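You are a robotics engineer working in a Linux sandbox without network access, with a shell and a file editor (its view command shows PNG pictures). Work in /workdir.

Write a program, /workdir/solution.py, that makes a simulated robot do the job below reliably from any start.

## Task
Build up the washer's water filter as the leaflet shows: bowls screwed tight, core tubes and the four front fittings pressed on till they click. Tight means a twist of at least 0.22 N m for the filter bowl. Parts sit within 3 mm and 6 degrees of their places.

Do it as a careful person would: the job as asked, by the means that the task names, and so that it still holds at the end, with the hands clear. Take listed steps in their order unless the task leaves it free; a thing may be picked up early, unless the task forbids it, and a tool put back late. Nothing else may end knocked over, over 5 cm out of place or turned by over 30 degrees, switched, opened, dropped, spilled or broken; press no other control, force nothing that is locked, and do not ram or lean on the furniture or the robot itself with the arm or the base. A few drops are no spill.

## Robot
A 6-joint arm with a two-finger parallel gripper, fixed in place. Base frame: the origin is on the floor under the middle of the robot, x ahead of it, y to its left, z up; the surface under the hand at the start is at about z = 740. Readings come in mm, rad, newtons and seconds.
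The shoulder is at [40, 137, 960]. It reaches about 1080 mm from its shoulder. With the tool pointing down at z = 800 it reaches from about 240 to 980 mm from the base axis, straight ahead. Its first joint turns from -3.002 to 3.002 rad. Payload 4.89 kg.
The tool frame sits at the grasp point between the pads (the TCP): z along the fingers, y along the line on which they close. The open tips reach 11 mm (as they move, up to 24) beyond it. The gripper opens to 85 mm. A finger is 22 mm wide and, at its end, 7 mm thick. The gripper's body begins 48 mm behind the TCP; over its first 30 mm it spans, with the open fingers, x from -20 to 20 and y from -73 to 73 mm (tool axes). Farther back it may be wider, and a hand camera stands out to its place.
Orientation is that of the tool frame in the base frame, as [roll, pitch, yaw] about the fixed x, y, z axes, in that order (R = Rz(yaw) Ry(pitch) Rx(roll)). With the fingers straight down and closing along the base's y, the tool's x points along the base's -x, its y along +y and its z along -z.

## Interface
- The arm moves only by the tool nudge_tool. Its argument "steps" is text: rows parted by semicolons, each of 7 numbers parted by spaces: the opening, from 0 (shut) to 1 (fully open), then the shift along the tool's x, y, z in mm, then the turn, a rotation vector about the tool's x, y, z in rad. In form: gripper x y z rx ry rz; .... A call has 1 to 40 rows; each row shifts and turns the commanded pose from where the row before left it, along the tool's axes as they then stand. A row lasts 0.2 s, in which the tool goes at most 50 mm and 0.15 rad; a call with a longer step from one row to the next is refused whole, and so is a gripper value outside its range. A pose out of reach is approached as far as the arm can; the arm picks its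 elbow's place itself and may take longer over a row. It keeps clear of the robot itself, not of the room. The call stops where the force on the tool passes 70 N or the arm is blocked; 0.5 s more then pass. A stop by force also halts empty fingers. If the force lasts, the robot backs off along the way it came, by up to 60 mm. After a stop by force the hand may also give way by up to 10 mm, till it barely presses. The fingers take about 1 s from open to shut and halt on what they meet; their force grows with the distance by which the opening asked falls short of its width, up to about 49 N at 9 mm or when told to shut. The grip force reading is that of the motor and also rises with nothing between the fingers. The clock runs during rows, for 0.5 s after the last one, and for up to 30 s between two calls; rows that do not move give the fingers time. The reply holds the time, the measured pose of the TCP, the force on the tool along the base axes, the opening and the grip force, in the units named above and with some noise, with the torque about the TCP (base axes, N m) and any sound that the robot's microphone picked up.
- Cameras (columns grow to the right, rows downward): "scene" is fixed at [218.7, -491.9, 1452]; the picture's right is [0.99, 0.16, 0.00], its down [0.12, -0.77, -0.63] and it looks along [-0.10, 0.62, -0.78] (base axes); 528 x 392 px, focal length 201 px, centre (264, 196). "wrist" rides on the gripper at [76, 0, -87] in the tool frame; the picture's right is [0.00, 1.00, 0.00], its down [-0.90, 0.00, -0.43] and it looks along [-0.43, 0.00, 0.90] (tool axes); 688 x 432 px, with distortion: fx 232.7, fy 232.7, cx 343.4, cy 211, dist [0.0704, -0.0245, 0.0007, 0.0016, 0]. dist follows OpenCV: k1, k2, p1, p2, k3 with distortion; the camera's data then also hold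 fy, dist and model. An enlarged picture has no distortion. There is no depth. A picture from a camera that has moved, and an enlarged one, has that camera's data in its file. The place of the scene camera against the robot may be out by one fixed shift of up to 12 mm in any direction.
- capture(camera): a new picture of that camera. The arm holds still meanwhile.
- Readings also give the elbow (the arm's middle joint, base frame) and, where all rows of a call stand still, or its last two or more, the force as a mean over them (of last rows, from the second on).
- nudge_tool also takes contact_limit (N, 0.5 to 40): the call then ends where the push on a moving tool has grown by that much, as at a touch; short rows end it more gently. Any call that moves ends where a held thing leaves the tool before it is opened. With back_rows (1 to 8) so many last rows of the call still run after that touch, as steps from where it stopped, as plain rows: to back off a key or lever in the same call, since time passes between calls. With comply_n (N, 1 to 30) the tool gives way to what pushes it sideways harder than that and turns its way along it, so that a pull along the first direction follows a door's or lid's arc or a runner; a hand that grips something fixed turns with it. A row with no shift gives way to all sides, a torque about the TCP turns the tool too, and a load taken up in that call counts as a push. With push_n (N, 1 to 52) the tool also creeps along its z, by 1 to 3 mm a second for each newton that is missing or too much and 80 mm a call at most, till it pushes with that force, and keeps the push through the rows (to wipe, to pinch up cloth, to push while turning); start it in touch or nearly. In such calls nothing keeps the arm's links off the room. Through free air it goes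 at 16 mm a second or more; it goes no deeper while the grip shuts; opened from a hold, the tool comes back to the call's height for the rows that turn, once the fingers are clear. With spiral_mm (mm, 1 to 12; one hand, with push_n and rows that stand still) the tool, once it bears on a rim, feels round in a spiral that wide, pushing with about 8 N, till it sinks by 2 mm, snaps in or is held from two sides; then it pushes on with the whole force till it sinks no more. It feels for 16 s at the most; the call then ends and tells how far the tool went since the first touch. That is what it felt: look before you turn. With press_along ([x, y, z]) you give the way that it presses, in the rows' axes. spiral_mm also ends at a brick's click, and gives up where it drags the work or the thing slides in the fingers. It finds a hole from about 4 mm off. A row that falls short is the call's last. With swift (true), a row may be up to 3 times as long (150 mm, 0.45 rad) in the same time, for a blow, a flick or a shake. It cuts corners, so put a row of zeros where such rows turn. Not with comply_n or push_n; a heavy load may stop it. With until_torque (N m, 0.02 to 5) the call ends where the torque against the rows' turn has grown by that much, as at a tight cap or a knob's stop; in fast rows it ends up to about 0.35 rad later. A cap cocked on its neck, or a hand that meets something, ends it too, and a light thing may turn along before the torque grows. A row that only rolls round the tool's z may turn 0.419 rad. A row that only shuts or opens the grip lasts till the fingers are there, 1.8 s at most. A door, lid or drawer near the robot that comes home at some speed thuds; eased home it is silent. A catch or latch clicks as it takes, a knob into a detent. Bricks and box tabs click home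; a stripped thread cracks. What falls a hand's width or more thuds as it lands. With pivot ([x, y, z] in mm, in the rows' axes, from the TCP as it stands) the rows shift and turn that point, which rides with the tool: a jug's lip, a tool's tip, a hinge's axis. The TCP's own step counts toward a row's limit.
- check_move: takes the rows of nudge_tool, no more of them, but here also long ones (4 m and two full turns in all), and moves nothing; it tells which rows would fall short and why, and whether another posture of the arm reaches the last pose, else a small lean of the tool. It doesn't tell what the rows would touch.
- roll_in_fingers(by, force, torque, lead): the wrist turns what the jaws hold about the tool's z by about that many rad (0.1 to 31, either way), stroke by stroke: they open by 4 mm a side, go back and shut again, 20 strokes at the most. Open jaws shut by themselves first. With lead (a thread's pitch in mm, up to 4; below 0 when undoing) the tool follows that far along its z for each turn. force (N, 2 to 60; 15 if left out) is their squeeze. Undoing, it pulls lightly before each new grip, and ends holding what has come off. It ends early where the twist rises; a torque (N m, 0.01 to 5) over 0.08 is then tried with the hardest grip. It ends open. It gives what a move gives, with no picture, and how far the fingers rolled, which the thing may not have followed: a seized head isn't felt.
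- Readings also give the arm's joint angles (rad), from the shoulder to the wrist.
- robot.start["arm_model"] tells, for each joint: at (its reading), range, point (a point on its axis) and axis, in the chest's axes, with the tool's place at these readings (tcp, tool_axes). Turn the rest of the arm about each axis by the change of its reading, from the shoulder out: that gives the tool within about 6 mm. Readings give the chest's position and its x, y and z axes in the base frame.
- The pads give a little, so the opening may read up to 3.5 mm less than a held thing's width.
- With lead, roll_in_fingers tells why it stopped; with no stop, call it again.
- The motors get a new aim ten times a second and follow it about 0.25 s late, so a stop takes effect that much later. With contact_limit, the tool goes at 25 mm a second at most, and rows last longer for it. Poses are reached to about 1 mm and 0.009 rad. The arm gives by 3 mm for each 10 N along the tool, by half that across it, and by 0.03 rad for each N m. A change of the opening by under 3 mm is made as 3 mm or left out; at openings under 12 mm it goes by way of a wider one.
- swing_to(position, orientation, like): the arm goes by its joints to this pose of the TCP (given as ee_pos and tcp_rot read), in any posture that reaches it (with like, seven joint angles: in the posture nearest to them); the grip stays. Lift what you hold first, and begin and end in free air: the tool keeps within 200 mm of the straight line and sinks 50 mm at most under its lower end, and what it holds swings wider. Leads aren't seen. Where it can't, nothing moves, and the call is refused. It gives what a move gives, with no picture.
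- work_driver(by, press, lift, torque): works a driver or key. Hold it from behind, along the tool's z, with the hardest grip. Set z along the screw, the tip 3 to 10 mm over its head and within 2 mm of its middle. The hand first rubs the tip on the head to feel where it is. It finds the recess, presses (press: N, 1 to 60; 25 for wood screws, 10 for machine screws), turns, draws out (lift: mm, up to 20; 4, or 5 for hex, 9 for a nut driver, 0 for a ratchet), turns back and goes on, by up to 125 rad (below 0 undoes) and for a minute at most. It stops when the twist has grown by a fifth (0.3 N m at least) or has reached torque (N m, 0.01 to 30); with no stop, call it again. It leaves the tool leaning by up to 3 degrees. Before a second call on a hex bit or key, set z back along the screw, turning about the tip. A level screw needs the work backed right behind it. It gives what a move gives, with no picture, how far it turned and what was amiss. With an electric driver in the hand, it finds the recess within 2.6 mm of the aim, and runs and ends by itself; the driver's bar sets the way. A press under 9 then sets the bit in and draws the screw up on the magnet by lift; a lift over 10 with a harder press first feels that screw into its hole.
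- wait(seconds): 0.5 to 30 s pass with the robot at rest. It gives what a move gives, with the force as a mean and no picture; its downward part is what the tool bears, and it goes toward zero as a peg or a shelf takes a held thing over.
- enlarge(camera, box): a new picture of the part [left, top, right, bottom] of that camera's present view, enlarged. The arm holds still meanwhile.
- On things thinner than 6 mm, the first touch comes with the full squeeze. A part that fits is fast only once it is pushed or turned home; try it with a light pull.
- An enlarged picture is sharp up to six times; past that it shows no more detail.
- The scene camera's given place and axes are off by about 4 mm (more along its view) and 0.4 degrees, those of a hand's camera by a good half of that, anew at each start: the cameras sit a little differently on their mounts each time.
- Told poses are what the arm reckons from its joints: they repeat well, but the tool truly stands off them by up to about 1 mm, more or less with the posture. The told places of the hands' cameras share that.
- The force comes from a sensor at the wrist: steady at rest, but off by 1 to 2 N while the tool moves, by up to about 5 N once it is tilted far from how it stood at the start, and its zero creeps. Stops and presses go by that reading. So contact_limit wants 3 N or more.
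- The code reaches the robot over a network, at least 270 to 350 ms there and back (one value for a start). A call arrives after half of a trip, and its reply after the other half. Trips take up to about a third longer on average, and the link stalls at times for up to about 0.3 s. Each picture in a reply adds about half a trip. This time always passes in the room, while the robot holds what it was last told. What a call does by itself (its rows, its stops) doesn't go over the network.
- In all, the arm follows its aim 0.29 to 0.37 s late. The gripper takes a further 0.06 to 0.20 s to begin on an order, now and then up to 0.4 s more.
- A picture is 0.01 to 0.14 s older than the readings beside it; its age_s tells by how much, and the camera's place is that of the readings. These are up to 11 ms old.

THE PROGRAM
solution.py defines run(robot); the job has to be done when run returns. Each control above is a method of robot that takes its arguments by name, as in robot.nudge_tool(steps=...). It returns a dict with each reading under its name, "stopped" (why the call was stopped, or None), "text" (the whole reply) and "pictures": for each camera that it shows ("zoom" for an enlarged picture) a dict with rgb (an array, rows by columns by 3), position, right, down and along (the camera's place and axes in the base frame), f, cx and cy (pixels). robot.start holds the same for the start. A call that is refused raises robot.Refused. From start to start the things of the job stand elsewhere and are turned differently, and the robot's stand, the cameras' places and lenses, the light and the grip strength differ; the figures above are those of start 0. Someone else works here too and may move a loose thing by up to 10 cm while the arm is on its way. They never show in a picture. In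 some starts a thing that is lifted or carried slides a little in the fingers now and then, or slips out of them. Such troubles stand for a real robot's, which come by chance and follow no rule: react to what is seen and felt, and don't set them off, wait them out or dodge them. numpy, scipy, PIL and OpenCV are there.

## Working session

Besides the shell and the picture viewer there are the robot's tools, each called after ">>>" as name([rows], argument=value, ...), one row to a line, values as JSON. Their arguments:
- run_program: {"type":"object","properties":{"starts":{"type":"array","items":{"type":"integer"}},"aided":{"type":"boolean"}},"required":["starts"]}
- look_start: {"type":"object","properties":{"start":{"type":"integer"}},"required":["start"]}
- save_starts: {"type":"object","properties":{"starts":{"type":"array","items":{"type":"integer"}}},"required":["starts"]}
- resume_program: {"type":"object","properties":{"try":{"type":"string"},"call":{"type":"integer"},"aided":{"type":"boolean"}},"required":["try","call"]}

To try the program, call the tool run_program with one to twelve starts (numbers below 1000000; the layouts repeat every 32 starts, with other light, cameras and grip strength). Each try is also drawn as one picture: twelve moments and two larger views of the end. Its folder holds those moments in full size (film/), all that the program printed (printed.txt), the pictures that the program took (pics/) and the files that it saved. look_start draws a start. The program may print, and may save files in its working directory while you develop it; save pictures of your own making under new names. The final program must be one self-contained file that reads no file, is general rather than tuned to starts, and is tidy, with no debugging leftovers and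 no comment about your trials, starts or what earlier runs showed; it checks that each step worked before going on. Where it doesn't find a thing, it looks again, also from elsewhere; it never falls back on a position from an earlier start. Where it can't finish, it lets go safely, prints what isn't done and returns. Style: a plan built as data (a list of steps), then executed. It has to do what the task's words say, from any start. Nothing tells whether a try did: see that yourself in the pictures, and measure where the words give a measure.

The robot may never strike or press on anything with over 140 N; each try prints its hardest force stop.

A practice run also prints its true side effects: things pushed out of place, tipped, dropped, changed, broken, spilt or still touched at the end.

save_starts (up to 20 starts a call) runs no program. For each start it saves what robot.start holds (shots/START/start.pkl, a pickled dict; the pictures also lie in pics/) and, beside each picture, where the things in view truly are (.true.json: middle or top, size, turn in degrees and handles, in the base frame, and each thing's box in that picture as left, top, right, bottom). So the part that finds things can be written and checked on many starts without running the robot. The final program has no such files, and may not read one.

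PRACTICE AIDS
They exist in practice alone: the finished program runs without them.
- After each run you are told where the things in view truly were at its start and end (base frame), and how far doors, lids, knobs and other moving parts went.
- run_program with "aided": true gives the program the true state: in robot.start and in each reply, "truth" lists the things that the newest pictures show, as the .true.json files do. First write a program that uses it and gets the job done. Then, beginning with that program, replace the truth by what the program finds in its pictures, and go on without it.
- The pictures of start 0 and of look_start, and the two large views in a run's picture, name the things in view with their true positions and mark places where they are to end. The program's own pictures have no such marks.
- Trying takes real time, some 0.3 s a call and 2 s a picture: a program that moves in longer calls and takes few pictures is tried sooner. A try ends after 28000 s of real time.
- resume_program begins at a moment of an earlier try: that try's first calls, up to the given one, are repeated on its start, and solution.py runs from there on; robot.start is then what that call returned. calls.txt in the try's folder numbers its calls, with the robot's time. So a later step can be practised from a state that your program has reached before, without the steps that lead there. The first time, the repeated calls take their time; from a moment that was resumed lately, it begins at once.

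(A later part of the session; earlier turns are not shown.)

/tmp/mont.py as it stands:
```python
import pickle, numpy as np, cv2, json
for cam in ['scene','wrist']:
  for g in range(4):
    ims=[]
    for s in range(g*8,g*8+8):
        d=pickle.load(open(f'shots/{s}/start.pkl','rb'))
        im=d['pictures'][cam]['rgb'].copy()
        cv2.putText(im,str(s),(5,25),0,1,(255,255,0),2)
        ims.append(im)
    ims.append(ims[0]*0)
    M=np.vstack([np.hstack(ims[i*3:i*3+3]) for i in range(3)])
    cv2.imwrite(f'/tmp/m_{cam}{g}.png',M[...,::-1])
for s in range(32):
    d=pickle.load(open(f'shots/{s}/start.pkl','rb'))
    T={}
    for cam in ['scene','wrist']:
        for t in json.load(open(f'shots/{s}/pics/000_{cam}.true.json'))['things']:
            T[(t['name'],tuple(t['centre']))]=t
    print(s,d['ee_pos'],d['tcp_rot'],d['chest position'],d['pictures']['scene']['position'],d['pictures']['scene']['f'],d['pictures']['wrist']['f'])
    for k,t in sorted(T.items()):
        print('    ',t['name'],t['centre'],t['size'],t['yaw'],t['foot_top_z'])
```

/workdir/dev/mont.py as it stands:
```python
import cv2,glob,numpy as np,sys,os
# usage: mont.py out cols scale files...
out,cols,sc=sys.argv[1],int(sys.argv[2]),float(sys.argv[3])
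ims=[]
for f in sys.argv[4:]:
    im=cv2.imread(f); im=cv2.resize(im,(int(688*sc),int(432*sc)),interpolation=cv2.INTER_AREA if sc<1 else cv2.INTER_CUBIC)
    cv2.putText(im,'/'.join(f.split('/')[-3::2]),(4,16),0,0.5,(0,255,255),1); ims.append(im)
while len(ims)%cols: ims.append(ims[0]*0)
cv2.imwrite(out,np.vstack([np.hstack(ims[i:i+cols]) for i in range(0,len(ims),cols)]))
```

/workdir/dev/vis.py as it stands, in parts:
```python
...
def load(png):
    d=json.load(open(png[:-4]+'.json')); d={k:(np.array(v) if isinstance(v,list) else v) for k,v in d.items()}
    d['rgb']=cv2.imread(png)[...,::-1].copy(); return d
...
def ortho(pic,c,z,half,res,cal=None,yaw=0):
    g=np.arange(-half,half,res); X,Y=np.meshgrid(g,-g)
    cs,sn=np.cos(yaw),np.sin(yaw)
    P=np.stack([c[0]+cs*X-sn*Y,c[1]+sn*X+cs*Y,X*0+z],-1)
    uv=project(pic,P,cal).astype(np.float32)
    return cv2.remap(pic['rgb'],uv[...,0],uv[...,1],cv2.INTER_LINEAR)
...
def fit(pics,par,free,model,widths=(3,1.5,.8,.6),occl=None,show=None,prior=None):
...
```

```bash
cd /workdir && cat solution.py | tail -60; ls runs/013_start0 runs/013_start0/pics | head -60; nproc; free -g
```

```text
def down(yaw,tilt=0): return Rot.from_euler('z', yaw).as_matrix() @ np.diag([-1.,1,-1])@Rot.from_euler('y',-tilt).as_matrix()
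def tip(w): return 11+np.sqrt(57.15**2-(w/2-5)**2)*.94-43.1*.94
class A:
    def __init__(s, robot):
        s.r=robot; s.last=robot.start; s.g=s.last['opening']/85; s.g=min(1,s.g); s.sync()
    def sync(s): s.cp=s.p; s.cR=s.R
    @property
    def p(s): return np.array(s.last['ee_pos'],float)
    @property
    def R(s): return Rof(s.last)
    def log(s,tag):
        r=s.last
        extra=[l for l in r['text'].split('\n') if l.split(':')[0] not in ('t','ee_pos','tcp_rot','ft_force','wrist_torque','opening','grasp_force','joint angles','elbow','chest position','chest axes',"joints allow a turn about the tool's z of")]
        print(f"{r['t']:.0f} {tag} p{r['ee_pos']} e{(s.p-s.cp).round(1)} r{(Rot.from_matrix(s.R@s.cR.T).as_rotvec()*1e3).round()} F{r['ft_force']} T{r['wrist_torque']} o{r['opening']} g{r['grasp_force']}",[e[:90] for e in extra if not e.startswith('mean')] or '')
    def nudge(s,rows,tag='',**k):
        s.last=s.r.nudge_tool(steps='; '.join(' '.join(f'{x:.4f}' for x in r) for r in rows),**k)
        s.g=rows[-1][0]; s.log(tag)
        if s.last['stopped'] or k.get('push_n'): s.sync()
        return s.last
    def go(s,*way,R=None,w=None,step=45,tag='go',**k):
        g=s.g if w is None else w/85; rows=[]
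        for q in way:
            p,R1=q if isinstance(q,tuple) else (q,s.cR if R is None else R)
            p=np.array(p,float); rv=Rot.from_matrix(s.cR.T@R1).as_rotvec(); d=p-s.cp
            n=int(max(1,np.ceil(np.linalg.norm(d)/step),np.ceil(np.linalg.norm(rv)/0.14)))
            for i in range(n):
                Ri=s.cR@Rot.from_rotvec(rv*i/n).as_matrix(); rows.append([g,*(Ri.T@d/n),*(rv/n)])
            s.cp,s.cR=p,R1
        while rows:
            r=s.nudge(rows[:40],tag,**k); rows=rows[40:]
            if r['stopped']: break
        return r
    def z(s,z,**k): return s.go([s.cp[0],s.cp[1],z],**k)
    def grip(s,w): return s.nudge([[w/85,0,0,0,0,0,0]],f'grip{w}')
    def over(s,xy,z,R,safe=930,w=None,**k):
        return s.go([s.cp[0],s.cp[1],max(safe,s.cp[2])],([xy[0],xy[1],safe],R),[xy[0],xy[1],z],R=R,w=w,**k) if False else s.go(([s.cp[0],s.cp[1],max(safe,s.cp[2])],s.cR),([xy[0],xy[1],safe],R),([xy[0],xy[1],z],R),w=w,**k)
    def push(s,n,rows=5,**k): return s.nudge([[s.g,0,0,0,0,0,0]]*rows,f'push{n}',push_n=n,**k)
    def snap(s,box=(213,130,473,293),near=None):
        r=s.r.enlarge(camera='wrist',box=list(box))
        for t in r.get('truth',[]):
            if near is not None and np.linalg.norm(np.array(t['centre'][:2])-near[:2])<45: print('   ',t['name'],t['centre'],t['tilt'],t['size'],t['foot_top_z'])
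        return r
def H(x,y):
    a=np.radians(33.29); return np.array([626.41+np.cos(a)*x-np.sin(a)*y,261.28+np.sin(a)*x+np.cos(a)*y])
def run(robot):
    a=A(robot); data=[]
    h=[t for t in robot.start['truth'] if t['name']=='filter head'][0]
    C=np.array(h['centre'][:2])
    def shot(box=(44,0,644,377)):
        r=robot.enlarge(camera='wrist',box=list(box)); data.append((dict(a.last),r['pictures']['zoom']))
    y0=np.arctan2(C[1],C[0]-60)
    for d in [-2.1,0,2.1]:
        R=down(y0+d); a.go(([*C,1010],R)); a.go([*C,950]); shot((94,0,594,314))
    for d,s,z in [(1.05,60,900),(1.05,-60,900),(-1.05,60,900),(-1.05,-60,900)]:
        R=down(y0+d); a.go(([*(C+R[:2,1]*s-R[:2,0]*30),z],R)); shot()
    for d in [-1.05,1.05]:
        R=down(y0+d); a.go(([*C,835],R)); shot()
    R=down(y0,.7); a.go([*C,900]); a.go(([*C,880],R)); shot()
    R=down(y0,.7); a.go(([*(C-80*np.array([np.cos(y0),np.sin(y0)])),880],R)); shot()
    pickle.dump((h,data),open('data.pkl','wb'))
runs/013_start0:
calls.txt
data.pkl
film
film.png
pics
printed.txt
solution.py

runs/013_start0/pics:
000_scene.json
000_scene.png
000_wrist.json
000_wrist.png
003_zoom.json
003_zoom.png
008_zoom.json
008_zoom.png
012_zoom.json
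012_zoom.png
014_zoom.json
014_zoom.png
017_zoom.json
017_zoom.png
019_zoom.json
019_zoom.png
022_zoom.json
022_zoom.png
024_zoom.json
024_zoom.png
027_zoom.json
027_zoom.png
030_zoom.json
030_zoom.png
033_zoom.json
033_zoom.png
2
               total        used        free      shared  buff/cache   available
Mem:               3           0           3           0           0           3
Swap:              0           0           0
```

```bash
cd /workdir && python3 dev/mont.py /tmp/m.png 3 0.75 runs/013_start0/pics/0{03,08,12,14,17,19,22,24,27,30,33}_zoom.png; python3 - <<'E'
import pickle,numpy as np
from scipy.spatial.transform import Rotation as Rot
np.set_printoptions(precision=3,suppress=True,linewidth=170)
for s in (0,2,3):
    h,D=pickle.load(open(f'runs/013_start{s}/data.pkl','rb'))
    print(s,h['centre'],h.get('yaw'),{k:v for k,v in h.items() if k not in('box',)})
    for r,p in D:
        R=Rot.from_euler('xyz',r['tcp_rot']).as_matrix()
        A=np.array([p['right'],p['down'],p['along']])
        print(np.array(r['ee_pos']),R.T@(np.array(p['position'])-r['ee_pos']),(A@R).ravel(),p['f'],p['cx'],p['cy'],p['rgb'].shape)
E
```

```text
0 [626.0, 263.0, 763.0] 34.0 {'name': 'filter head', 'centre': [626.0, 263.0, 763.0], 'size': [274.0, 139.0, 46.0], 'yaw': 34.0, 'tilt': 0, 'foot_top_z': [740.0, 786.0]}
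[625.4 263.3 949.9] [ 75.017   0.684 -87.651] [ 0.003  1.    -0.001 -0.902  0.002 -0.432 -0.432  0.002  0.902] 330.5 345.1 288.7 (433, 688, 3)
[625.8 263.3 950.3] [ 75.457  -0.57  -87.403] [ 0.003  1.     0.002 -0.902  0.004 -0.431 -0.431 -0.001  0.902] 330.5 345.1 288.7 (433, 688, 3)
[626.4 263.6 950. ] [ 76.387   0.299 -87.806] [ 0.003  1.    -0.    -0.903  0.002 -0.429 -0.429  0.001  0.903] 330.5 345.1 288.7 (433, 688, 3)
[568.1 298.1 900.2] [ 76.161  -0.496 -87.399] [ 0.001  1.    -0.    -0.904  0.001 -0.428 -0.428  0.001  0.904] 274.2 346.0 243.2 (433, 688, 3)
[688.  287.4 900.5] [ 75.903  -0.685 -87.247] [ 0.002  1.    -0.002 -0.903  0.001 -0.43  -0.43   0.003  0.903] 274.2 346.0 243.2 (433, 688, 3)
[684.7 294.6 900.1] [ 75.108   0.025 -87.5  ] [ 0.003  1.     0.001 -0.902  0.003 -0.431 -0.431  0.     0.902] 274.2 346.0 243.2 (433, 688, 3)
[614.9 196.6 900.2] [ 74.608   0.424 -87.599] [ 0.001  1.     0.004 -0.902  0.003 -0.431 -0.432 -0.003  0.902] 274.2 346.0 243.2 (433, 688, 3)
[625.8 263.7 835.3] [ 74.645  -0.337 -87.55 ] [ 0.002  1.     0.    -0.903  0.002 -0.43  -0.43   0.     0.903] 274.2 346.0 243.2 (433, 688, 3)
[625.5 263.4 835.3] [ 76.257  -0.498 -87.555] [ 0.001  1.     0.    -0.904  0.001 -0.428 -0.428  0.     0.904] 274.2 346.0 243.2 (433, 688, 3)
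[625.9 262.8 880.4] [ 75.24   -0.4   -87.074] [ 0.003  1.    -0.    -0.903  0.003 -0.43  -0.43   0.001  0.903] 274.2 346.0 243.2 (433, 688, 3)
[553.4 229.5 880.7] [ 74.899  -0.533 -87.345] [ 0.003  1.    -0.    -0.904  0.002 -0.428 -0.428  0.001  0.904] 274.2 346.0 243.2 (433, 688, 3)
2 [668.0, 180.0, 763.0] -146.0 {'name': 'filter head', 'centre': [668.0, 180.0, 763.0], 'size': [274.0, 139.0, 46.0], 'yaw': -146.0, 'tilt': 0, 'foot_top_z': [740.0, 786.0]}
[668.1 179.8 950.2] [ 76.634   0.562 -87.154] [-0.002  1.     0.001 -0.903 -0.001 -0.429 -0.429 -0.002  0.903] 330.5 345.1 288.7 (433, 688, 3)
[667.9 179.9 950.5] [ 74.969   0.594 -87.701] [-0.     1.    -0.001 -0.903 -0.001 -0.431 -0.431  0.001  0.902] 330.5 345.1 288.7 (433, 688, 3)
[667.8 180.4 950.2] [ 75.745  -0.842 -87.849] [-0.     1.     0.001 -0.903 -0.    -0.43  -0.43  -0.     0.903] 330.5 345.1 288.7 (433, 688, 3)
[615.9 223.1 900. ] [ 74.91   -0.596 -87.65 ] [ 0.     1.     0.    -0.902  0.    -0.432 -0.432  0.     0.902] 274.2 346.0 243.2 (433, 688, 3)
[732.6 195.2 900.4] [ 74.72   -0.682 -87.752] [ 0.001  1.     0.003 -0.902  0.002 -0.433 -0.433 -0.002  0.902] 274.2 346.0 243.2 (433, 688, 3)
[730.9 202.7 900.4] [ 75.62    1.024 -87.553] [ 0.001  1.    -0.002 -0.903  0.    -0.429 -0.429  0.002  0.903] 274.2 346.0 243.2 (433, 688, 3)
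[647.2 116.2 900.7] [ 75.422   1.447 -87.573] [-0.001  1.     0.001 -0.903  0.    -0.43  -0.43  -0.002  0.903] 274.2 346.0 243.2 (433, 688, 3)
[667.  179.6 835.1] [ 75.616   0.998 -88.156] [-0.     1.    -0.004 -0.904 -0.002 -0.428 -0.428  0.003  0.904] 274.2 346.0 243.2 (433, 688, 3)
[667.4 180.3 835.4] [ 74.753  -0.513 -87.451] [-0.002  1.    -0.    -0.902 -0.002 -0.431 -0.431 -0.001  0.902] 274.2 346.0 243.2 (433, 688, 3)
[667.4 180.3 880.7] [ 74.925   0.158 -86.739] [-0.     1.    -0.    -0.902 -0.001 -0.431 -0.431  0.     0.902] 274.2 346.0 243.2 (433, 688, 3)
[590.4 157.8 880.8] [ 74.285   0.157 -86.791] [-0.001  1.    -0.    -0.904 -0.001 -0.428 -0.428 -0.     0.904] 274.2 346.0 243.2 (433, 688, 3)
3 [758.0, 188.0, 763.0] -47.0 {'name': 'filter head', 'centre': [758.0, 188.0, 763.0], 'size': [274.0, 139.0, 46.0], 'yaw': -47.0, 'tilt': 0, 'foot_top_z': [740.0, 786.0]}
[758.4 187.7 950.7] [ 76.224   0.285 -87.654] [-0.     1.     0.001 -0.903  0.    -0.43  -0.43  -0.001  0.903] 330.5 345.1 288.7 (433, 688, 3)
[758.  187.6 951.2] [ 75.32    0.593 -87.502] [-0.     1.    -0.001 -0.903 -0.001 -0.43  -0.43   0.001  0.903] 330.5 345.1 288.7 (433, 688, 3)
[758.3 187.9 951.1] [ 75.172  -0.765 -87.499] [ 0.001  1.    -0.001 -0.903  0.    -0.429 -0.429  0.001  0.903] 330.5 345.1 288.7 (433, 688, 3)
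[707.8 232.1 901.7] [ 74.989  -0.448 -87.474] [ 0.003  1.    -0.002 -0.903  0.002 -0.43  -0.43   0.003  0.903] 274.2 346.0 243.2 (433, 688, 3)
[823.8 201.3 901.9] [ 74.897  -0.197 -86.9  ] [-0.     1.     0.002 -0.903  0.    -0.43  -0.43  -0.001  0.903] 274.2 346.0 243.2 (433, 688, 3)
[821.8 209.6 901.5] [ 75.81    0.554 -87.503] [ 0.003  1.    -0.    -0.903  0.003 -0.431 -0.431  0.001  0.903] 274.2 346.0 243.2 (433, 688, 3)
[736.7 124.2 901. ] [ 75.947   1.136 -87.6  ] [ 0.     1.     0.001 -0.902  0.    -0.431 -0.431 -0.001  0.903] 274.2 346.0 243.2 (433, 688, 3)
[758.2 188.4 836.3] [ 75.7     0.361 -87.853] [-0.     1.    -0.002 -0.903 -0.001 -0.429 -0.429  0.002  0.903] 274.2 346.0 243.2 (433, 688, 3)
[758.3 188.1 836. ] [ 75.037  -0.502 -87.65 ] [ 0.001  1.    -0.002 -0.902 -0.    -0.431 -0.431  0.002  0.902] 274.2 346.0 243.2 (433, 688, 3)
[757.9 188.1 880.9] [ 75.028   0.339 -87.21 ] [ 0.003  1.    -0.    -0.903  0.002 -0.43  -0.43   0.001  0.903] 274.2 346.0 243.2 (433, 688, 3)
[681.1 167.2 881.1] [ 74.64    0.568 -87.309] [ 0.     1.    -0.    -0.904  0.    -0.428 -0.428  0.     0.904] 274.2 346.0 243.2 (433, 688, 3)
```

View /tmp/m.png

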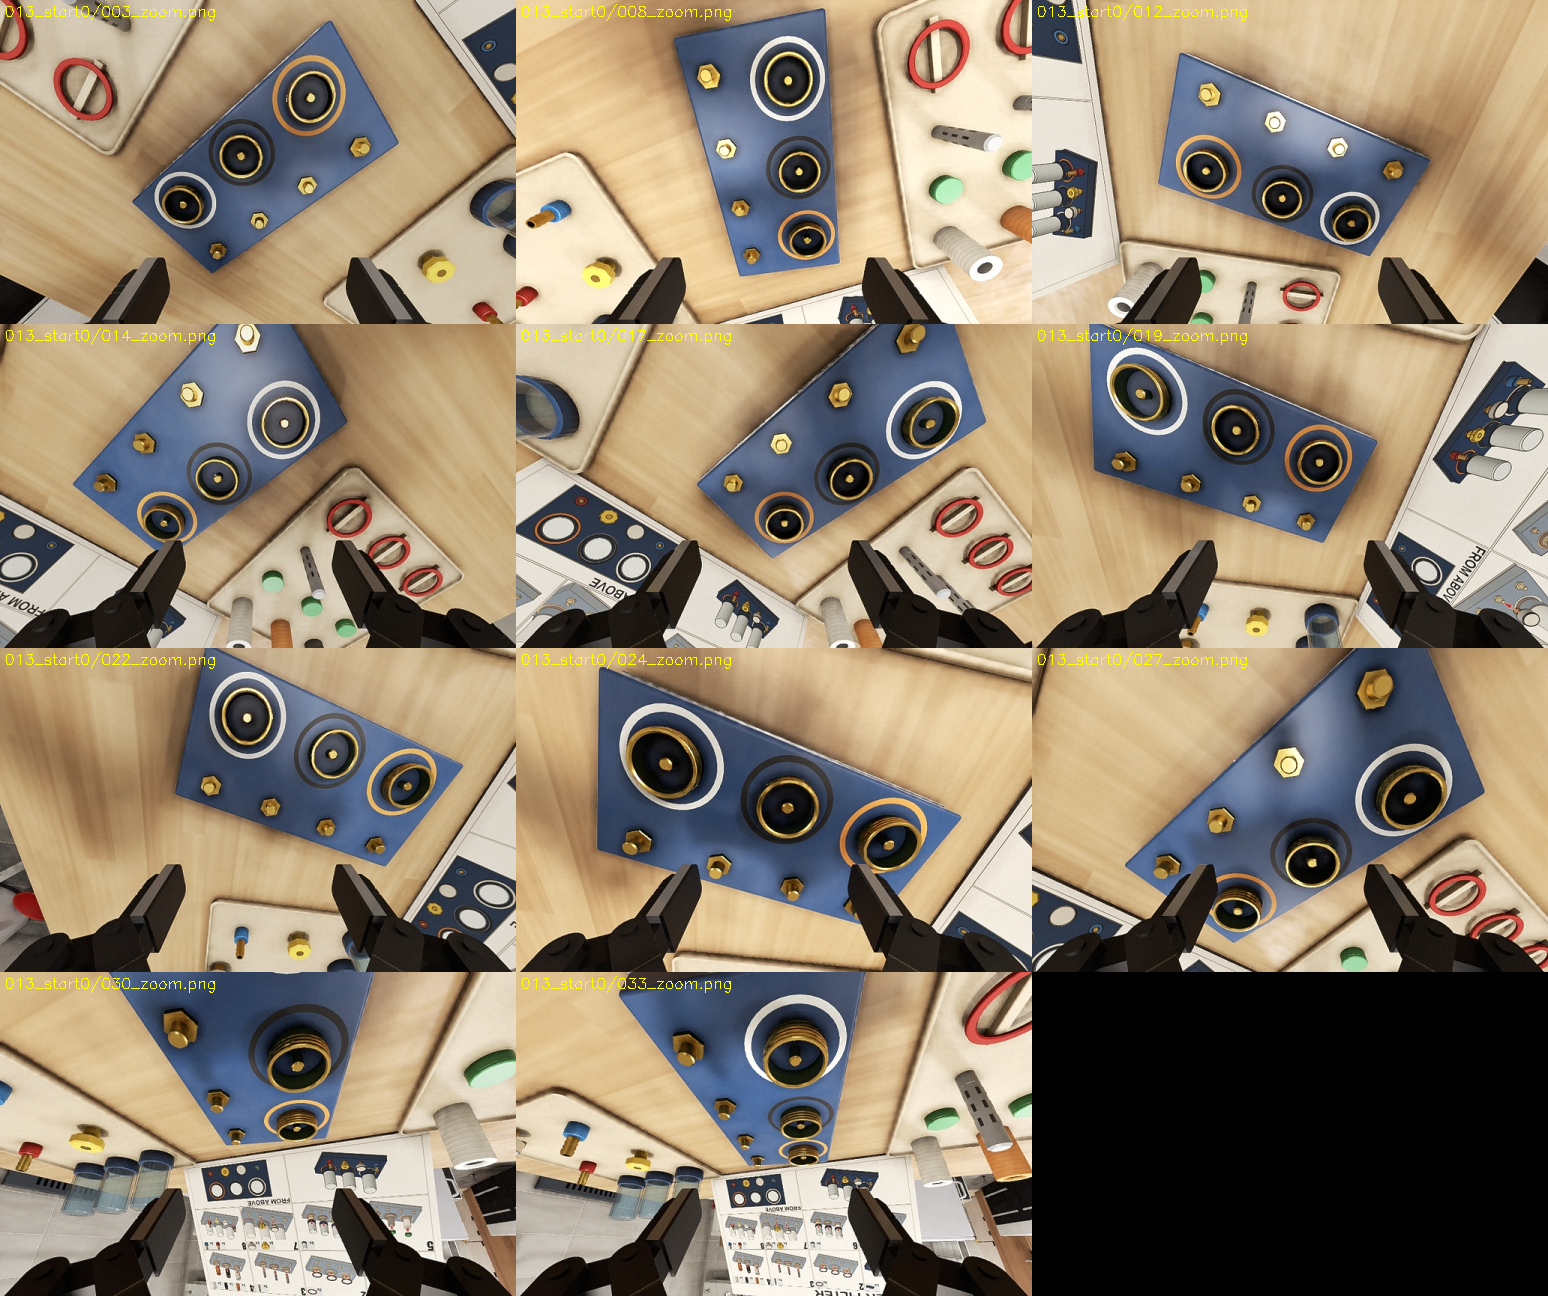

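```bash
cd /workdir && cat > /tmp/c1.py <<'E'
import sys; sys.path.insert(0,'dev')
from vis import *
np.set_printoptions(precision=2,suppress=True,linewidth=170)
def W(q,x,y):
    a=np.radians(q['yaw']); return q['x']+np.cos(a)*x-np.sin(a)*y,q['y']+np.sin(a)*x+np.cos(a)*y
m1=lambda q:[(*W(q,k*q['sp'],q['ny']),q['z'],q[r]) for k in (-1,0,1) for r in ('ro','ri')]
m2=lambda q:[(*W(q,k*q['sp'],q['ny']),q['zp'],q['rp']) for k in (-1,0,1)]
oc=lambda q:[(*W(q,k*q['sp'],q['ny']),24,q['z'],786) for k in (-1,0,1)]+[(*W(q,k*67.5,-43),7,q['z'],786) for k in (-1.5,-.5,.5,1.5)]
C='c0 c1 c2 c3 c4 c5'.split()
for s in (0,2,3,4,5,6):
  h,D=pickle.load(open(f'runs/013_start{s}/data.pkl','rb'))
  print('start',s,h['centre'],h['yaw'])
  for mode in ('told','tcp'):
    pics=[]
    for r,p in D[:9]:
        p={k:(np.array(v) if isinstance(v,list) else v) for k,v in p.items()}
        p['cx']-=.5;p['cy']-=.5
        if mode=='tcp':
            A=np.array([p['right'],p['down'],p['along']])
            M=np.array([[0,1,0],[-.903,0,-.4297],[-.4297,0,.903]])
            R=A.T@M
            p['position']=np.array(r['ee_pos'])+R@[75.6,0,-87.6]
        pics.append(p)
    par=dict(x=h['centre'][0],y=h['centre'][1],yaw=h['yaw'],z=770,sp=85,ny=28,ro=34.9,ri=30.4,c0=0,c1=0,c2=0,c3=0,c4=0,c5=0,zp=782,rp=3.25)
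    import io,contextlib
    with contextlib.redirect_stdout(io.StringIO()):
        par=fit(pics,par,'x y yaw z'.split()+C,lambda q:[(*c[:3],c[3]) for c in m1(q)],(2,2,2,2,1.5,1.5),oc)
    par=fit(pics,par,'x y yaw z sp ro ri'.split()+C,m1,(1.5,1,.8,.6),oc)
E
python3 /tmp/c1.py
```

```text
start 0 [626.0, 263.0, 763.0] 34.0
n 2438 med 0.133 {'x': 626.34, 'y': 261.29, 'yaw': 33.88, 'z': 718.62, 'sp': 84.97, 'ro': 34.96, 'ri': 30.38, 'c0': -0.22, 'c1': -22.63, 'c2': 50.29, 'c3': 1.31, 'c4': 2.03, 'c5': 2.09}
n 2236 med 0.136 {'x': 625.82, 'y': 261.91, 'yaw': 33.69, 'z': 692.56, 'sp': 84.87, 'ro': 34.91, 'ri': 30.35, 'c0': -0.21, 'c1': -33.51, 'c2': 74.28, 'c3': 2.98, 'c4': 2.23, 'c5': 6.0}
start 2 [668.0, 180.0, 763.0] -146.0
n 3198 med 0.161 {'x': 668.66, 'y': 181.57, 'yaw': -146.19, 'z': 771.43, 'sp': 85.02, 'ro': 35.01, 'ri': 30.32, 'c0': -0.32, 'c1': -0.07, 'c2': 2.67, 'c3': -0.4, 'c4': -0.46, 'c5': -5.14}
n 3426 med 0.155 {'x': 667.87, 'y': 180.69, 'yaw': -146.26, 'z': 803.08, 'sp': 84.92, 'ro': 34.95, 'ri': 30.31, 'c0': -0.41, 'c1': 13.84, 'c2': -25.64, 'c3': 1.1, 'c4': -0.54, 'c5': -4.01}
start 3 [758.0, 188.0, 763.0] -47.0
n 501 med 0.398 {'x': 757.49, 'y': 187.86, 'yaw': -46.65, 'z': 616.29, 'sp': 84.83, 'ro': 34.64, 'ri': 30.36, 'c0': 0.2, 'c1': -63.86, 'c2': 139.33, 'c3': 8.81, 'c4': 1.6, 'c5': -3.03}
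n 922 med 0.341 {'x': 757.61, 'y': 188.65, 'yaw': -48.92, 'z': 642.42, 'sp': 85.0, 'ro': 35.01, 'ri': 30.46, 'c0': 3.2, 'c1': -62.55, 'c2': 112.74, 'c3': -29.51, 'c4': -16.91, 'c5': 23.84}
start 4 [711.0, 161.0, 763.0] 46.0
n 385 med 0.553 {'x': 711.14, 'y': 160.41, 'yaw': 45.56, 'z': 472.61, 'sp': 84.85, 'ro': 34.79, 'ri': 30.28, 'c0': 3.43, 'c1': -127.26, 'c2': 267.83, 'c3': 3.94, 'c4': -9.28, 'c5': -1.72}
n 0 med nan {'x': 710.61, 'y': 160.7, 'yaw': 44.66, 'z': 1170.57, 'sp': 85.0, 'ro': 34.9, 'ri': 30.4, 'c0': 2.14, 'c1': 175.92, 'c2': -362.35, 'c3': 5.98, 'c4': -8.95, 'c5': 9.91}
start 5 [722.0, 377.0, 763.0] -45.0
n 2634 med 0.2 {'x': 721.82, 'y': 376.52, 'yaw': -44.69, 'z': 753.02, 'sp': 85.01, 'ro': 35.15, 'ri': 30.2, 'c0': 1.94, 'c1': -5.98, 'c2': 14.76, 'c3': -0.75, 'c4': -4.97, 'c5': -2.87}
n 3475 med 0.153 {'x': 722.32, 'y': 377.55, 'yaw': -44.85, 'z': 843.26, 'sp': 85.36, 'ro': 35.27, 'ri': 30.35, 'c0': 1.85, 'c1': 33.61, 'c2': -67.49, 'c3': 1.42, 'c4': -5.42, 'c5': -0.64}
start 6 [639.0, 284.0, 763.0] -131.0
n 3580 med 0.07 {'x': 638.15, 'y': 283.18, 'yaw': -131.28, 'z': 836.36, 'sp': 84.95, 'ro': 34.95, 'ri': 30.37, 'c0': -1.22, 'c1': 26.94, 'c2': -62.98, 'c3': -0.64, 'c4': 0.11, 'c5': -4.12}
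n 3579 med 0.092 {'x': 638.44, 'y': 284.18, 'yaw': -131.34, 'z': 828.83, 'sp': 85.07, 'ro': 34.99, 'ri': 30.41, 'c0': -1.26, 'c1': 23.84, 'c2': -56.53, 'c3': -0.55, 'c4': -0.07, 'c5': -3.36}
numpy/_core/fromnumeric.py:3860: RuntimeWarning: Mean of empty slice.
  return _methods._mean(a, axis=axis, dtype=dtype,
numpy/_core/_methods.py:144: RuntimeWarning: invalid value encountered in scalar divide
  ret = ret.dtype.type(ret / rcount)
```

```bash
cd /workdir && cat > /tmp/c2.py <<'E'
import sys; sys.path.insert(0,'dev')
from vis import *
import io,contextlib
np.set_printoptions(precision=2,suppress=True,linewidth=170)
def W(q,x,y):
    a=np.radians(q['yaw']); return q['x']+np.cos(a)*x-np.sin(a)*y,q['y']+np.sin(a)*x+np.cos(a)*y
m1=lambda q:[(*W(q,k*q['sp'],q['ny']),q['z'],q[r]) for k in (-1,0,1) for r in ('ro','ri')]
m2=lambda q:[(*W(q,k*q['sp'],q['ny']),q['zp'],q['rp']) for k in (-1,0,1)]
oc=lambda q:[(*W(q,k*q['sp'],q['ny']),24,q['z'],786) for k in (-1,0,1)]+[(*W(q,k*67.5,-43),7,q['z'],786) for k in (-1.5,-.5,.5,1.5)]
C='c0 c1 c2 c3 c4 c5'.split()
for s in (0,2,3,4,5,6):
  h,D=pickle.load(open(f'runs/013_start{s}/data.pkl','rb'))
  print('start',s,h['centre'],h['yaw'])
  for mode in ('tcp',):
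    pics=[]
    for r,p in D:
        p={k:(np.array(v) if isinstance(v,list) else v) for k,v in p.items()}
        p['cx']-=.5;p['cy']-=.5
        if mode=='tcp':
            A=np.array([p['right'],p['down'],p['along']])
            M=np.array([[0,1,0],[-.903,0,-.4297],[-.4297,0,.903]])
            R=A.T@M
            p['position']=np.array(r['ee_pos'])+R@[75.6,0,-87.6]
        pics.append(p)
    par=dict(x=h['centre'][0],y=h['centre'][1],yaw=h['yaw'],z=770,sp=85,ny=28,ro=34.95,ri=30.4,c0=0,c1=0,c2=0,c3=0,c4=0,c5=0,zp=782,rp=3.25)
    with contextlib.redirect_stdout(io.StringIO()):
        par=fit(pics[:9],par,'x y yaw'.split()+C,m1,(2,2,2,2,1.5,1.5),oc)
    par=fit(pics[:9],par,'x y yaw'.split()+C,m1,(1.5,1,.8,.6),oc)
    for p in pics:
        q=dict(par)
        with contextlib.redirect_stdout(io.StringIO()) as f:
            q=fit([p],q,'x y z yaw'.split(),m1,(1.5,1,.8,.6),oc)
        print('  ',np.array([q[k]-par[k] for k in 'x y z yaw'.split()]),f.getvalue()[:18])
E
python3 /tmp/c2.py
```

```text
start 0 [626.0, 263.0, 763.0] 34.0
n 3238 med 0.139 {'x': 625.72, 'y': 262.03, 'yaw': 33.69, 'c0': 0.04, 'c1': -0.65, 'c2': 3.87, 'c3': 0.52, 'c4': 1.62, 'c5': 5.55}
   [ 0.13 -0.08 -0.01  0.03] n 412 med 0.072 {'
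   [ 0.16 -0.08 -0.11  0.03] n 403 med 0.068 {'
   [ 0.12 -0.26 -0.16 -0.04] n 376 med 0.102 {'
   [-0.11  0.08  0.1   0.01] n 374 med 0.08 {'x
   [ 0.05 -0.03  0.52 -0.05] n 355 med 0.088 {'
   [-0.1  -0.01 -0.06  0.04] n 395 med 0.07 {'x
   [-0.16 -0.07 -0.38  0.04] n 379 med 0.069 {'
   [-0.06  0.32  0.15  0.03] n 334 med 0.05 {'x
   [ 0.11  0.18  0.12 -0.09] n 281 med 0.083 {'
   [-0.21  0.17  0.2   0.11] n 199 med 0.055 {'
   [-0.47  0.07 -0.04  0.09] n 291 med 0.093 {'
start 2 [668.0, 180.0, 763.0] -146.0
n 3105 med 0.182 {'x': 667.86, 'y': 180.7, 'yaw': -146.27, 'c0': -0.49, 'c1': -0.5, 'c2': 4.03, 'c3': 0.62, 'c4': -0.14, 'c5': -3.61}
   [ 0.34 -0.05  0.39 -0.02] n 386 med 0.19 {'x
   [ 0.19 -0.09 -0.13  0.01] n 390 med 0.17 {'x
   [ 0.18  0.29  0.18 -0.  ] n 408 med 0.166 {'
   [-0.03 -0.12 -0.21  0.01] n 344 med 0.135 {'
   [-0.25  0.1  -0.08  0.02] n 364 med 0.161 {'
   [ 0.01  0.   -0.07 -0.03] n 358 med 0.193 {'
   [-0.43  0.19 -0.17  0.03] n 365 med 0.187 {'
   [ 0.12 -0.42 -0.41 -0.  ] n 292 med 0.156 {'
   [-0.02  0.01 -0.1  -0.02] n 354 med 0.113 {'
   [ 0.35 -0.01  0.09  0.07] n 222 med 0.145 {'
   [0.08 0.21 0.09 0.09] n 291 med 0.166 {'
start 3 [758.0, 188.0, 763.0] -47.0
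n 1147 med 0.25 {'x': 757.99, 'y': 188.49, 'yaw': -49.17, 'c0': 3.83, 'c1': -7.62, 'c2': -1.04, 'c3': -30.82, 'c4': -23.4, 'c5': 28.15}
   [ 0.35  0.05 -0.49  0.2 ] n 138 med 0.24 {'x
   [ 0.18  0.07 -0.06  0.07] n 107 med 0.293 {'
   [ 0.19 -0.09 -1.49 -0.07] n 92 med 0.271 {'x
   [-0.24  0.36 -0.6  -0.03] n 296 med 0.221 {'
   [-0.07  0.16 -1.36  0.16] n 107 med 0.264 {'
   [ 1.08 -0.27 -0.9   0.06] n 288 med 0.179 {'
   [ 0.08 -0.03 -0.3  -0.15] n 80 med 0.242 {'x
   [ 0.16 -0.41  0.41  0.19] n 207 med 0.179 {'
   [ 0.36  0.43 -0.9  -0.17] n 236 med 0.187 {'
   [ 0.3   1.03  0.39 -1.02] n 108 med 0.195 {'
   [-0.34 -0.31  0.31 -0.02] n 90 med 0.282 {'x
start 4 [711.0, 161.0, 763.0] 46.0
n 936 med 0.252 {'x': 711.61, 'y': 160.43, 'yaw': 45.49, 'c0': -1.1, 'c1': 1.26, 'c2': -0.48, 'c3': 2.4, 'c4': 3.24, 'c5': 2.12}
   [ 0.21 -0.08  0.54  0.19] n 129 med 0.242 {'
   [ 0.19 -0.1  -1.21 -0.05] n 133 med 0.265 {'
   [ 0.2  -0.09 -0.12 -0.05] n 115 med 0.274 {'
   [-0.04 -0.07 -0.03  0.03] n 101 med 0.244 {'
   [ 0.25 -0.11  0.35  0.01] n 110 med 0.245 {'
   [-0.02 -0.03 -0.37  0.05] n 97 med 0.203 {'x
   [ 0.02 -0.26 -0.61  0.12] n 111 med 0.205 {'
   [ 0.12 -0.02  0.01 -0.09] n 78 med 0.176 {'x
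   [-0.05  0.15  0.46  0.11] n 95 med 0.202 {'x
   [-0.56 -0.7   1.34 -0.21] n 55 med 0.094 {'x
   [-0.17 -0.4   0.8  -0.16] n 78 med 0.269 {'x
start 5 [722.0, 377.0, 763.0] -45.0
n 3063 med 0.26 {'x': 722.22, 'y': 377.54, 'yaw': -44.89, 'c0': 2.1, 'c1': 2.17, 'c2': -0.57, 'c3': 2.59, 'c4': -5.95, 'c5': -0.52}
   [-0.07  0.03  0.34 -0.02] n 395 med 0.268 {'
   [-0.13  0.03  0.4  -0.01] n 378 med 0.243 {'
   [ 0.05 -0.17  0.97  0.03] n 402 med 0.218 {'
   [-0.29 -0.11  0.7   0.16] n 337 med 0.255 {'
   [ 0.12 -0.18  0.13  0.12] n 369 med 0.247 {'
   [ 0.11  0.09 -0.79 -0.01] n 358 med 0.271 {'
   [-0.23 -0.35  0.26 -0.22] n 307 med 0.193 {'
   [-0.24  0.18  0.13 -0.09] n 313 med 0.204 {'
   [-0.02 -0.14  0.21  0.13] n 294 med 0.208 {'
   [-0.02  0.01  0.61 -0.03] n 297 med 0.21 {'x
   [ 0.14  0.04 -0.42  0.28] n 244 med 0.195 {'
start 6 [639.0, 284.0, 763.0] -131.0
n 3264 med 0.123 {'x': 638.42, 'y': 284.24, 'yaw': -131.33, 'c0': -1.36, 'c1': -1.34, 'c2': -3.26, 'c3': 0.27, 'c4': 0.31, 'c5': -3.36}
   [ 0.08 -0.08  0.04  0.  ] n 389 med 0.072 {'
   [ 0.   -0.04 -0.14  0.02] n 391 med 0.074 {'
   [-0.21 -0.1  -0.03 -0.01] n 405 med 0.068 {'
   [ 0.07 -0.2  -0.03 -0.01] n 348 med 0.063 {'
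   [ 0.39 -0.01  0.34 -0.02] n 368 med 0.062 {'
   [-0.05  0.05  0.    0.02] n 358 med 0.067 {'
   [-0.15 -0.03 -0.01  0.01] n 364 med 0.068 {'
   [-0.12  0.27  0.31  0.04] n 291 med 0.065 {'
   [ 0.01  0.2   0.12 -0.01] n 367 med 0.047 {'
   [ 0.49  0.14 -0.09  0.01] n 229 med 0.061 {'
   [ 0.4  -0.03 -0.35  0.04] n 292 med 0.082 {'
```

```bash
cd /workdir && python3 dev/mont.py /tmp/m.png 3 0.9 runs/013_start{0,2,3,4,5,6}/pics/024_zoom.png; python3 - <<'E'
import json
for s in range(32):
    T=json.load(open(f'/workdir/shots/{s}/pics/000_scene.true.json'))
    T=T if isinstance(T,list) else T.get('things',T)
    d={}
    for t in T: d.setdefault(t['name'],[]).append(t)
    h=d.get('filter head',[{}])[0]
    print(s,h.get('size'),h.get('foot_top_z'),[(k[:12],v[0]['size']) for k,v in d.items() if any(w in k for w in ('bowl','tube','ring'))])
E
```

```text
0 [274.0, 139.0, 46.0] [740.0, 786.0] [('seal ring', [56.0, 56.0, 4.0]), ('core tube', [15.0, 15.0, 79.0]), ('filter bowl', [56.0, 56.0, 97.0])]
1 [274.0, 139.0, 46.0] [740.0, 786.0] [('seal ring', [56.0, 56.0, 4.0]), ('core tube', [15.0, 15.0, 79.0]), ('filter bowl', [56.0, 56.0, 97.0])]
2 [274.0, 139.0, 46.0] [740.0, 786.0] [('seal ring', [56.0, 56.0, 4.0]), ('core tube', [15.0, 15.0, 79.0]), ('filter bowl', [56.0, 56.0, 97.0])]
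3 [274.0, 139.0, 46.0] [740.0, 786.0] [('seal ring', [56.0, 56.0, 4.0]), ('core tube', [15.0, 15.0, 79.0]), ('filter bowl', [56.0, 56.0, 97.0])]
4 [274.0, 139.0, 46.0] [740.0, 786.0] [('seal ring', [56.0, 56.0, 4.0]), ('core tube', [15.0, 15.0, 79.0]), ('filter bowl', [56.0, 56.0, 97.0])]
5 [274.0, 139.0, 46.0] [740.0, 786.0] [('seal ring', [56.0, 56.0, 4.0]), ('core tube', [15.0, 15.0, 79.0]), ('filter bowl', [56.0, 56.0, 97.0])]
6 [274.0, 139.0, 46.0] [740.0, 786.0] [('seal ring', [56.0, 56.0, 4.0]), ('core tube', [15.0, 15.0, 79.0]), ('filter bowl', [56.0, 56.0, 97.0])]
7 [274.0, 139.0, 46.0] [740.0, 786.0] [('seal ring', [56.0, 56.0, 4.0]), ('core tube', [15.0, 15.0, 79.0]), ('filter bowl', [56.0, 56.0, 97.0])]
8 [274.0, 139.0, 46.0] [740.0, 786.0] [('seal ring', [56.0, 56.0, 4.0]), ('core tube', [15.0, 15.0, 79.0]), ('filter bowl', [56.0, 56.0, 97.0])]
9 [274.0, 139.0, 46.0] [740.0, 786.0] [('seal ring', [56.0, 56.0, 4.0]), ('core tube', [15.0, 15.0, 79.0]), ('filter bowl', [56.0, 56.0, 97.0])]
10 [274.0, 139.0, 46.0] [740.0, 786.0] [('seal ring', [56.0, 56.0, 4.0]), ('core tube', [15.0, 15.0, 79.0]), ('filter bowl', [56.0, 56.0, 97.0])]
11 [274.0, 139.0, 46.0] [740.0, 786.0] [('seal ring', [56.0, 56.0, 4.0]), ('core tube', [15.0, 15.0, 79.0]), ('filter bowl', [56.0, 56.0, 97.0])]
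12 [274.0, 139.0, 46.0] [740.0, 786.0] [('seal ring', [56.0, 56.0, 4.0]), ('core tube', [15.0, 15.0, 79.0]), ('filter bowl', [56.0, 56.0, 97.0])]
13 [274.0, 139.0, 46.0] [740.0, 786.0] [('seal ring', [56.0, 56.0, 4.0]), ('core tube', [15.0, 15.0, 79.0]), ('filter bowl', [56.0, 56.0, 97.0])]
14 [274.0, 139.0, 46.0] [740.0, 786.0] [('seal ring', [56.0, 56.0, 4.0]), ('core tube', [15.0, 15.0, 79.0]), ('filter bowl', [56.0, 56.0, 97.0])]
15 [274.0, 139.0, 46.0] [740.0, 786.0] [('seal ring', [56.0, 56.0, 4.0]), ('core tube', [15.0, 15.0, 79.0]), ('filter bowl', [56.0, 56.0, 97.0])]
16 [274.0, 139.0, 46.0] [740.0, 786.0] [('seal ring', [56.0, 56.0, 4.0]), ('core tube', [15.0, 15.0, 79.0]), ('filter bowl', [56.0, 56.0, 97.0])]
17 [274.0, 139.0, 46.0] [740.0, 786.0] [('seal ring', [56.0, 56.0, 4.0]), ('core tube', [15.0, 15.0, 79.0]), ('filter bowl', [56.0, 56.0, 97.0])]
18 [274.0, 139.0, 46.0] [740.0, 786.0] [('seal ring', [56.0, 56.0, 4.0]), ('core tube', [15.0, 15.0, 79.0]), ('filter bowl', [56.0, 56.0, 97.0])]
19 [274.0, 139.0, 46.0] [740.0, 786.0] [('seal ring', [56.0, 56.0, 4.0]), ('core tube', [15.0, 15.0, 79.0]), ('filter bowl', [56.0, 56.0, 97.0])]
20 [274.0, 139.0, 46.0] [740.0, 786.0] [('seal ring', [56.0, 56.0, 4.0]), ('core tube', [15.0, 15.0, 79.0]), ('filter bowl', [56.0, 56.0, 97.0])]
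21 [274.0, 139.0, 46.0] [740.0, 786.0] [('seal ring', [56.0, 56.0, 4.0]), ('core tube', [15.0, 15.0, 79.0]), ('filter bowl', [56.0, 56.0, 97.0])]
22 [274.0, 139.0, 46.0] [740.0, 786.0] [('seal ring', [56.0, 56.0, 4.0]), ('core tube', [15.0, 15.0, 79.0]), ('filter bowl', [56.0, 56.0, 97.0])]
23 [274.0, 139.0, 46.0] [740.0, 786.0] [('seal ring', [56.0, 56.0, 4.0]), ('core tube', [15.0, 15.0, 79.0]), ('filter bowl', [56.0, 56.0, 97.0])]
24 [274.0, 139.0, 46.0] [740.0, 786.0] [('seal ring', [56.0, 56.0, 4.0]), ('core tube', [15.0, 15.0, 79.0]), ('filter bowl', [56.0, 56.0, 97.0])]
25 [274.0, 139.0, 46.0] [740.0, 786.0] [('seal ring', [56.0, 56.0, 4.0]), ('core tube', [15.0, 15.0, 79.0]), ('filter bowl', [56.0, 56.0, 97.0])]
26 [274.0, 139.0, 46.0] [740.0, 786.0] [('seal ring', [56.0, 56.0, 4.0]), ('core tube', [15.0, 15.0, 79.0]), ('filter bowl', [56.0, 56.0, 97.0])]
27 [274.0, 139.0, 46.0] [740.0, 786.0] [('seal ring', [56.0, 56.0, 4.0]), ('core tube', [15.0, 15.0, 79.0]), ('filter bowl', [56.0, 56.0, 97.0])]
28 [274.0, 139.0, 46.0] [740.0, 786.0] [('seal ring', [56.0, 56.0, 4.0]), ('core tube', [15.0, 15.0, 79.0]), ('filter bowl', [56.0, 56.0, 97.0])]
29 [274.0, 139.0, 46.0] [740.0, 786.0] [('seal ring', [56.0, 56.0, 4.0]), ('core tube', [15.0, 15.0, 79.0]), ('filter bowl', [56.0, 56.0, 97.0])]
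30 [274.0, 139.0, 46.0] [740.0, 786.0] [('seal ring', [56.0, 56.0, 4.0]), ('core tube', [15.0, 15.0, 79.0]), ('filter bowl', [56.0, 56.0, 97.0])]
31 [274.0, 139.0, 46.0] [740.0, 786.0] [('seal ring', [56.0, 56.0, 4.0]), ('core tube', [15.0, 15.0, 79.0]), ('filter bowl', [56.0, 56.0, 97.0])][ WARN:0@0.049] global loadsave.cpp:275 findDecoder imread_('runs/013_start5/pics/024_zoom.png'): can't open/read file: check file path/integrity
Traceback (most recent call last):
  File "/workdir/dev/mont.py", line 6, in <module>
    im=cv2.imread(f); im=cv2.resize(im,(int(688*sc),int(432*sc)),interpolation=cv2.INTER_AREA if sc<1 else cv2.INTER_CUBIC)
                         ~~~~~~~~~~^^^^^^^^^^^^^^^^^^^^^^^^^^^^^^^^^^^^^^^^^^^^^^^^^^^^^^^^^^^^^^^^^^^^^^^^^^^^^^^^^^^^^^^^
cv2.error: OpenCV(4.12.0) /io/opencv/modules/imgproc/src/resize.cpp:4208: error: (-215:Assertion failed) !ssize.empty() in function 'resize'
```

View /tmp/m.png

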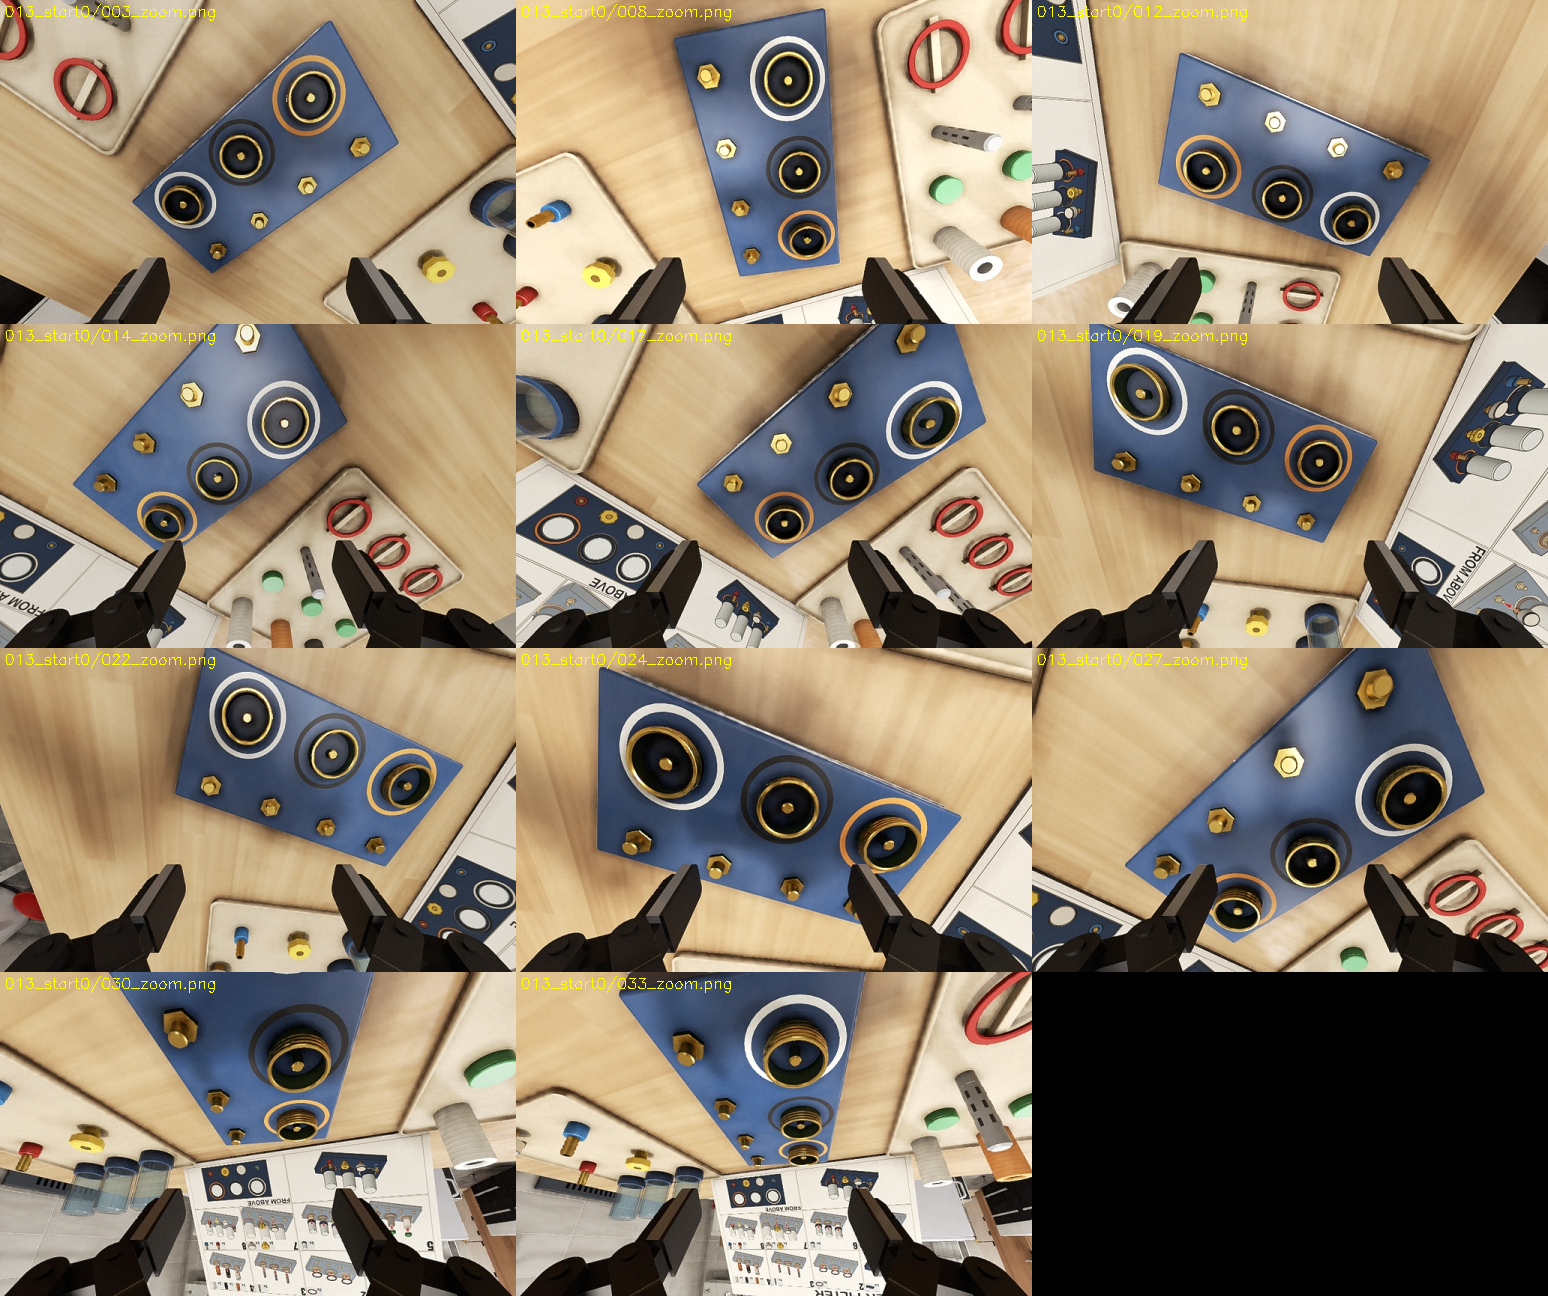

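```bash
cd /workdir && cat > /tmp/c3.py <<'E'
import sys; sys.path.insert(0,'dev')
from vis import *
ims=[]
for s in (0,2,3,4,5,6):
  h,D=pickle.load(open(f'runs/013_start{s}/data.pkl','rb'))
  p={k:(np.array(v) if isinstance(v,list) else v) for k,v in D[1][1].items()}
  im=ortho(p,h['centre'],770,150,.5,yaw=np.radians(h['yaw']))[130:470].copy()
  for k in (-1,0,1): cv2.circle(im,(300+k*170,170-56),70,(255,0,255),1)
  ims.append(im)
cv2.imwrite('/tmp/m.png',np.vstack([np.hstack(ims[i:i+2]) for i in (0,2,4)])[...,::-1])
E
python3 /tmp/c3.py
```

```text
(no output)
```

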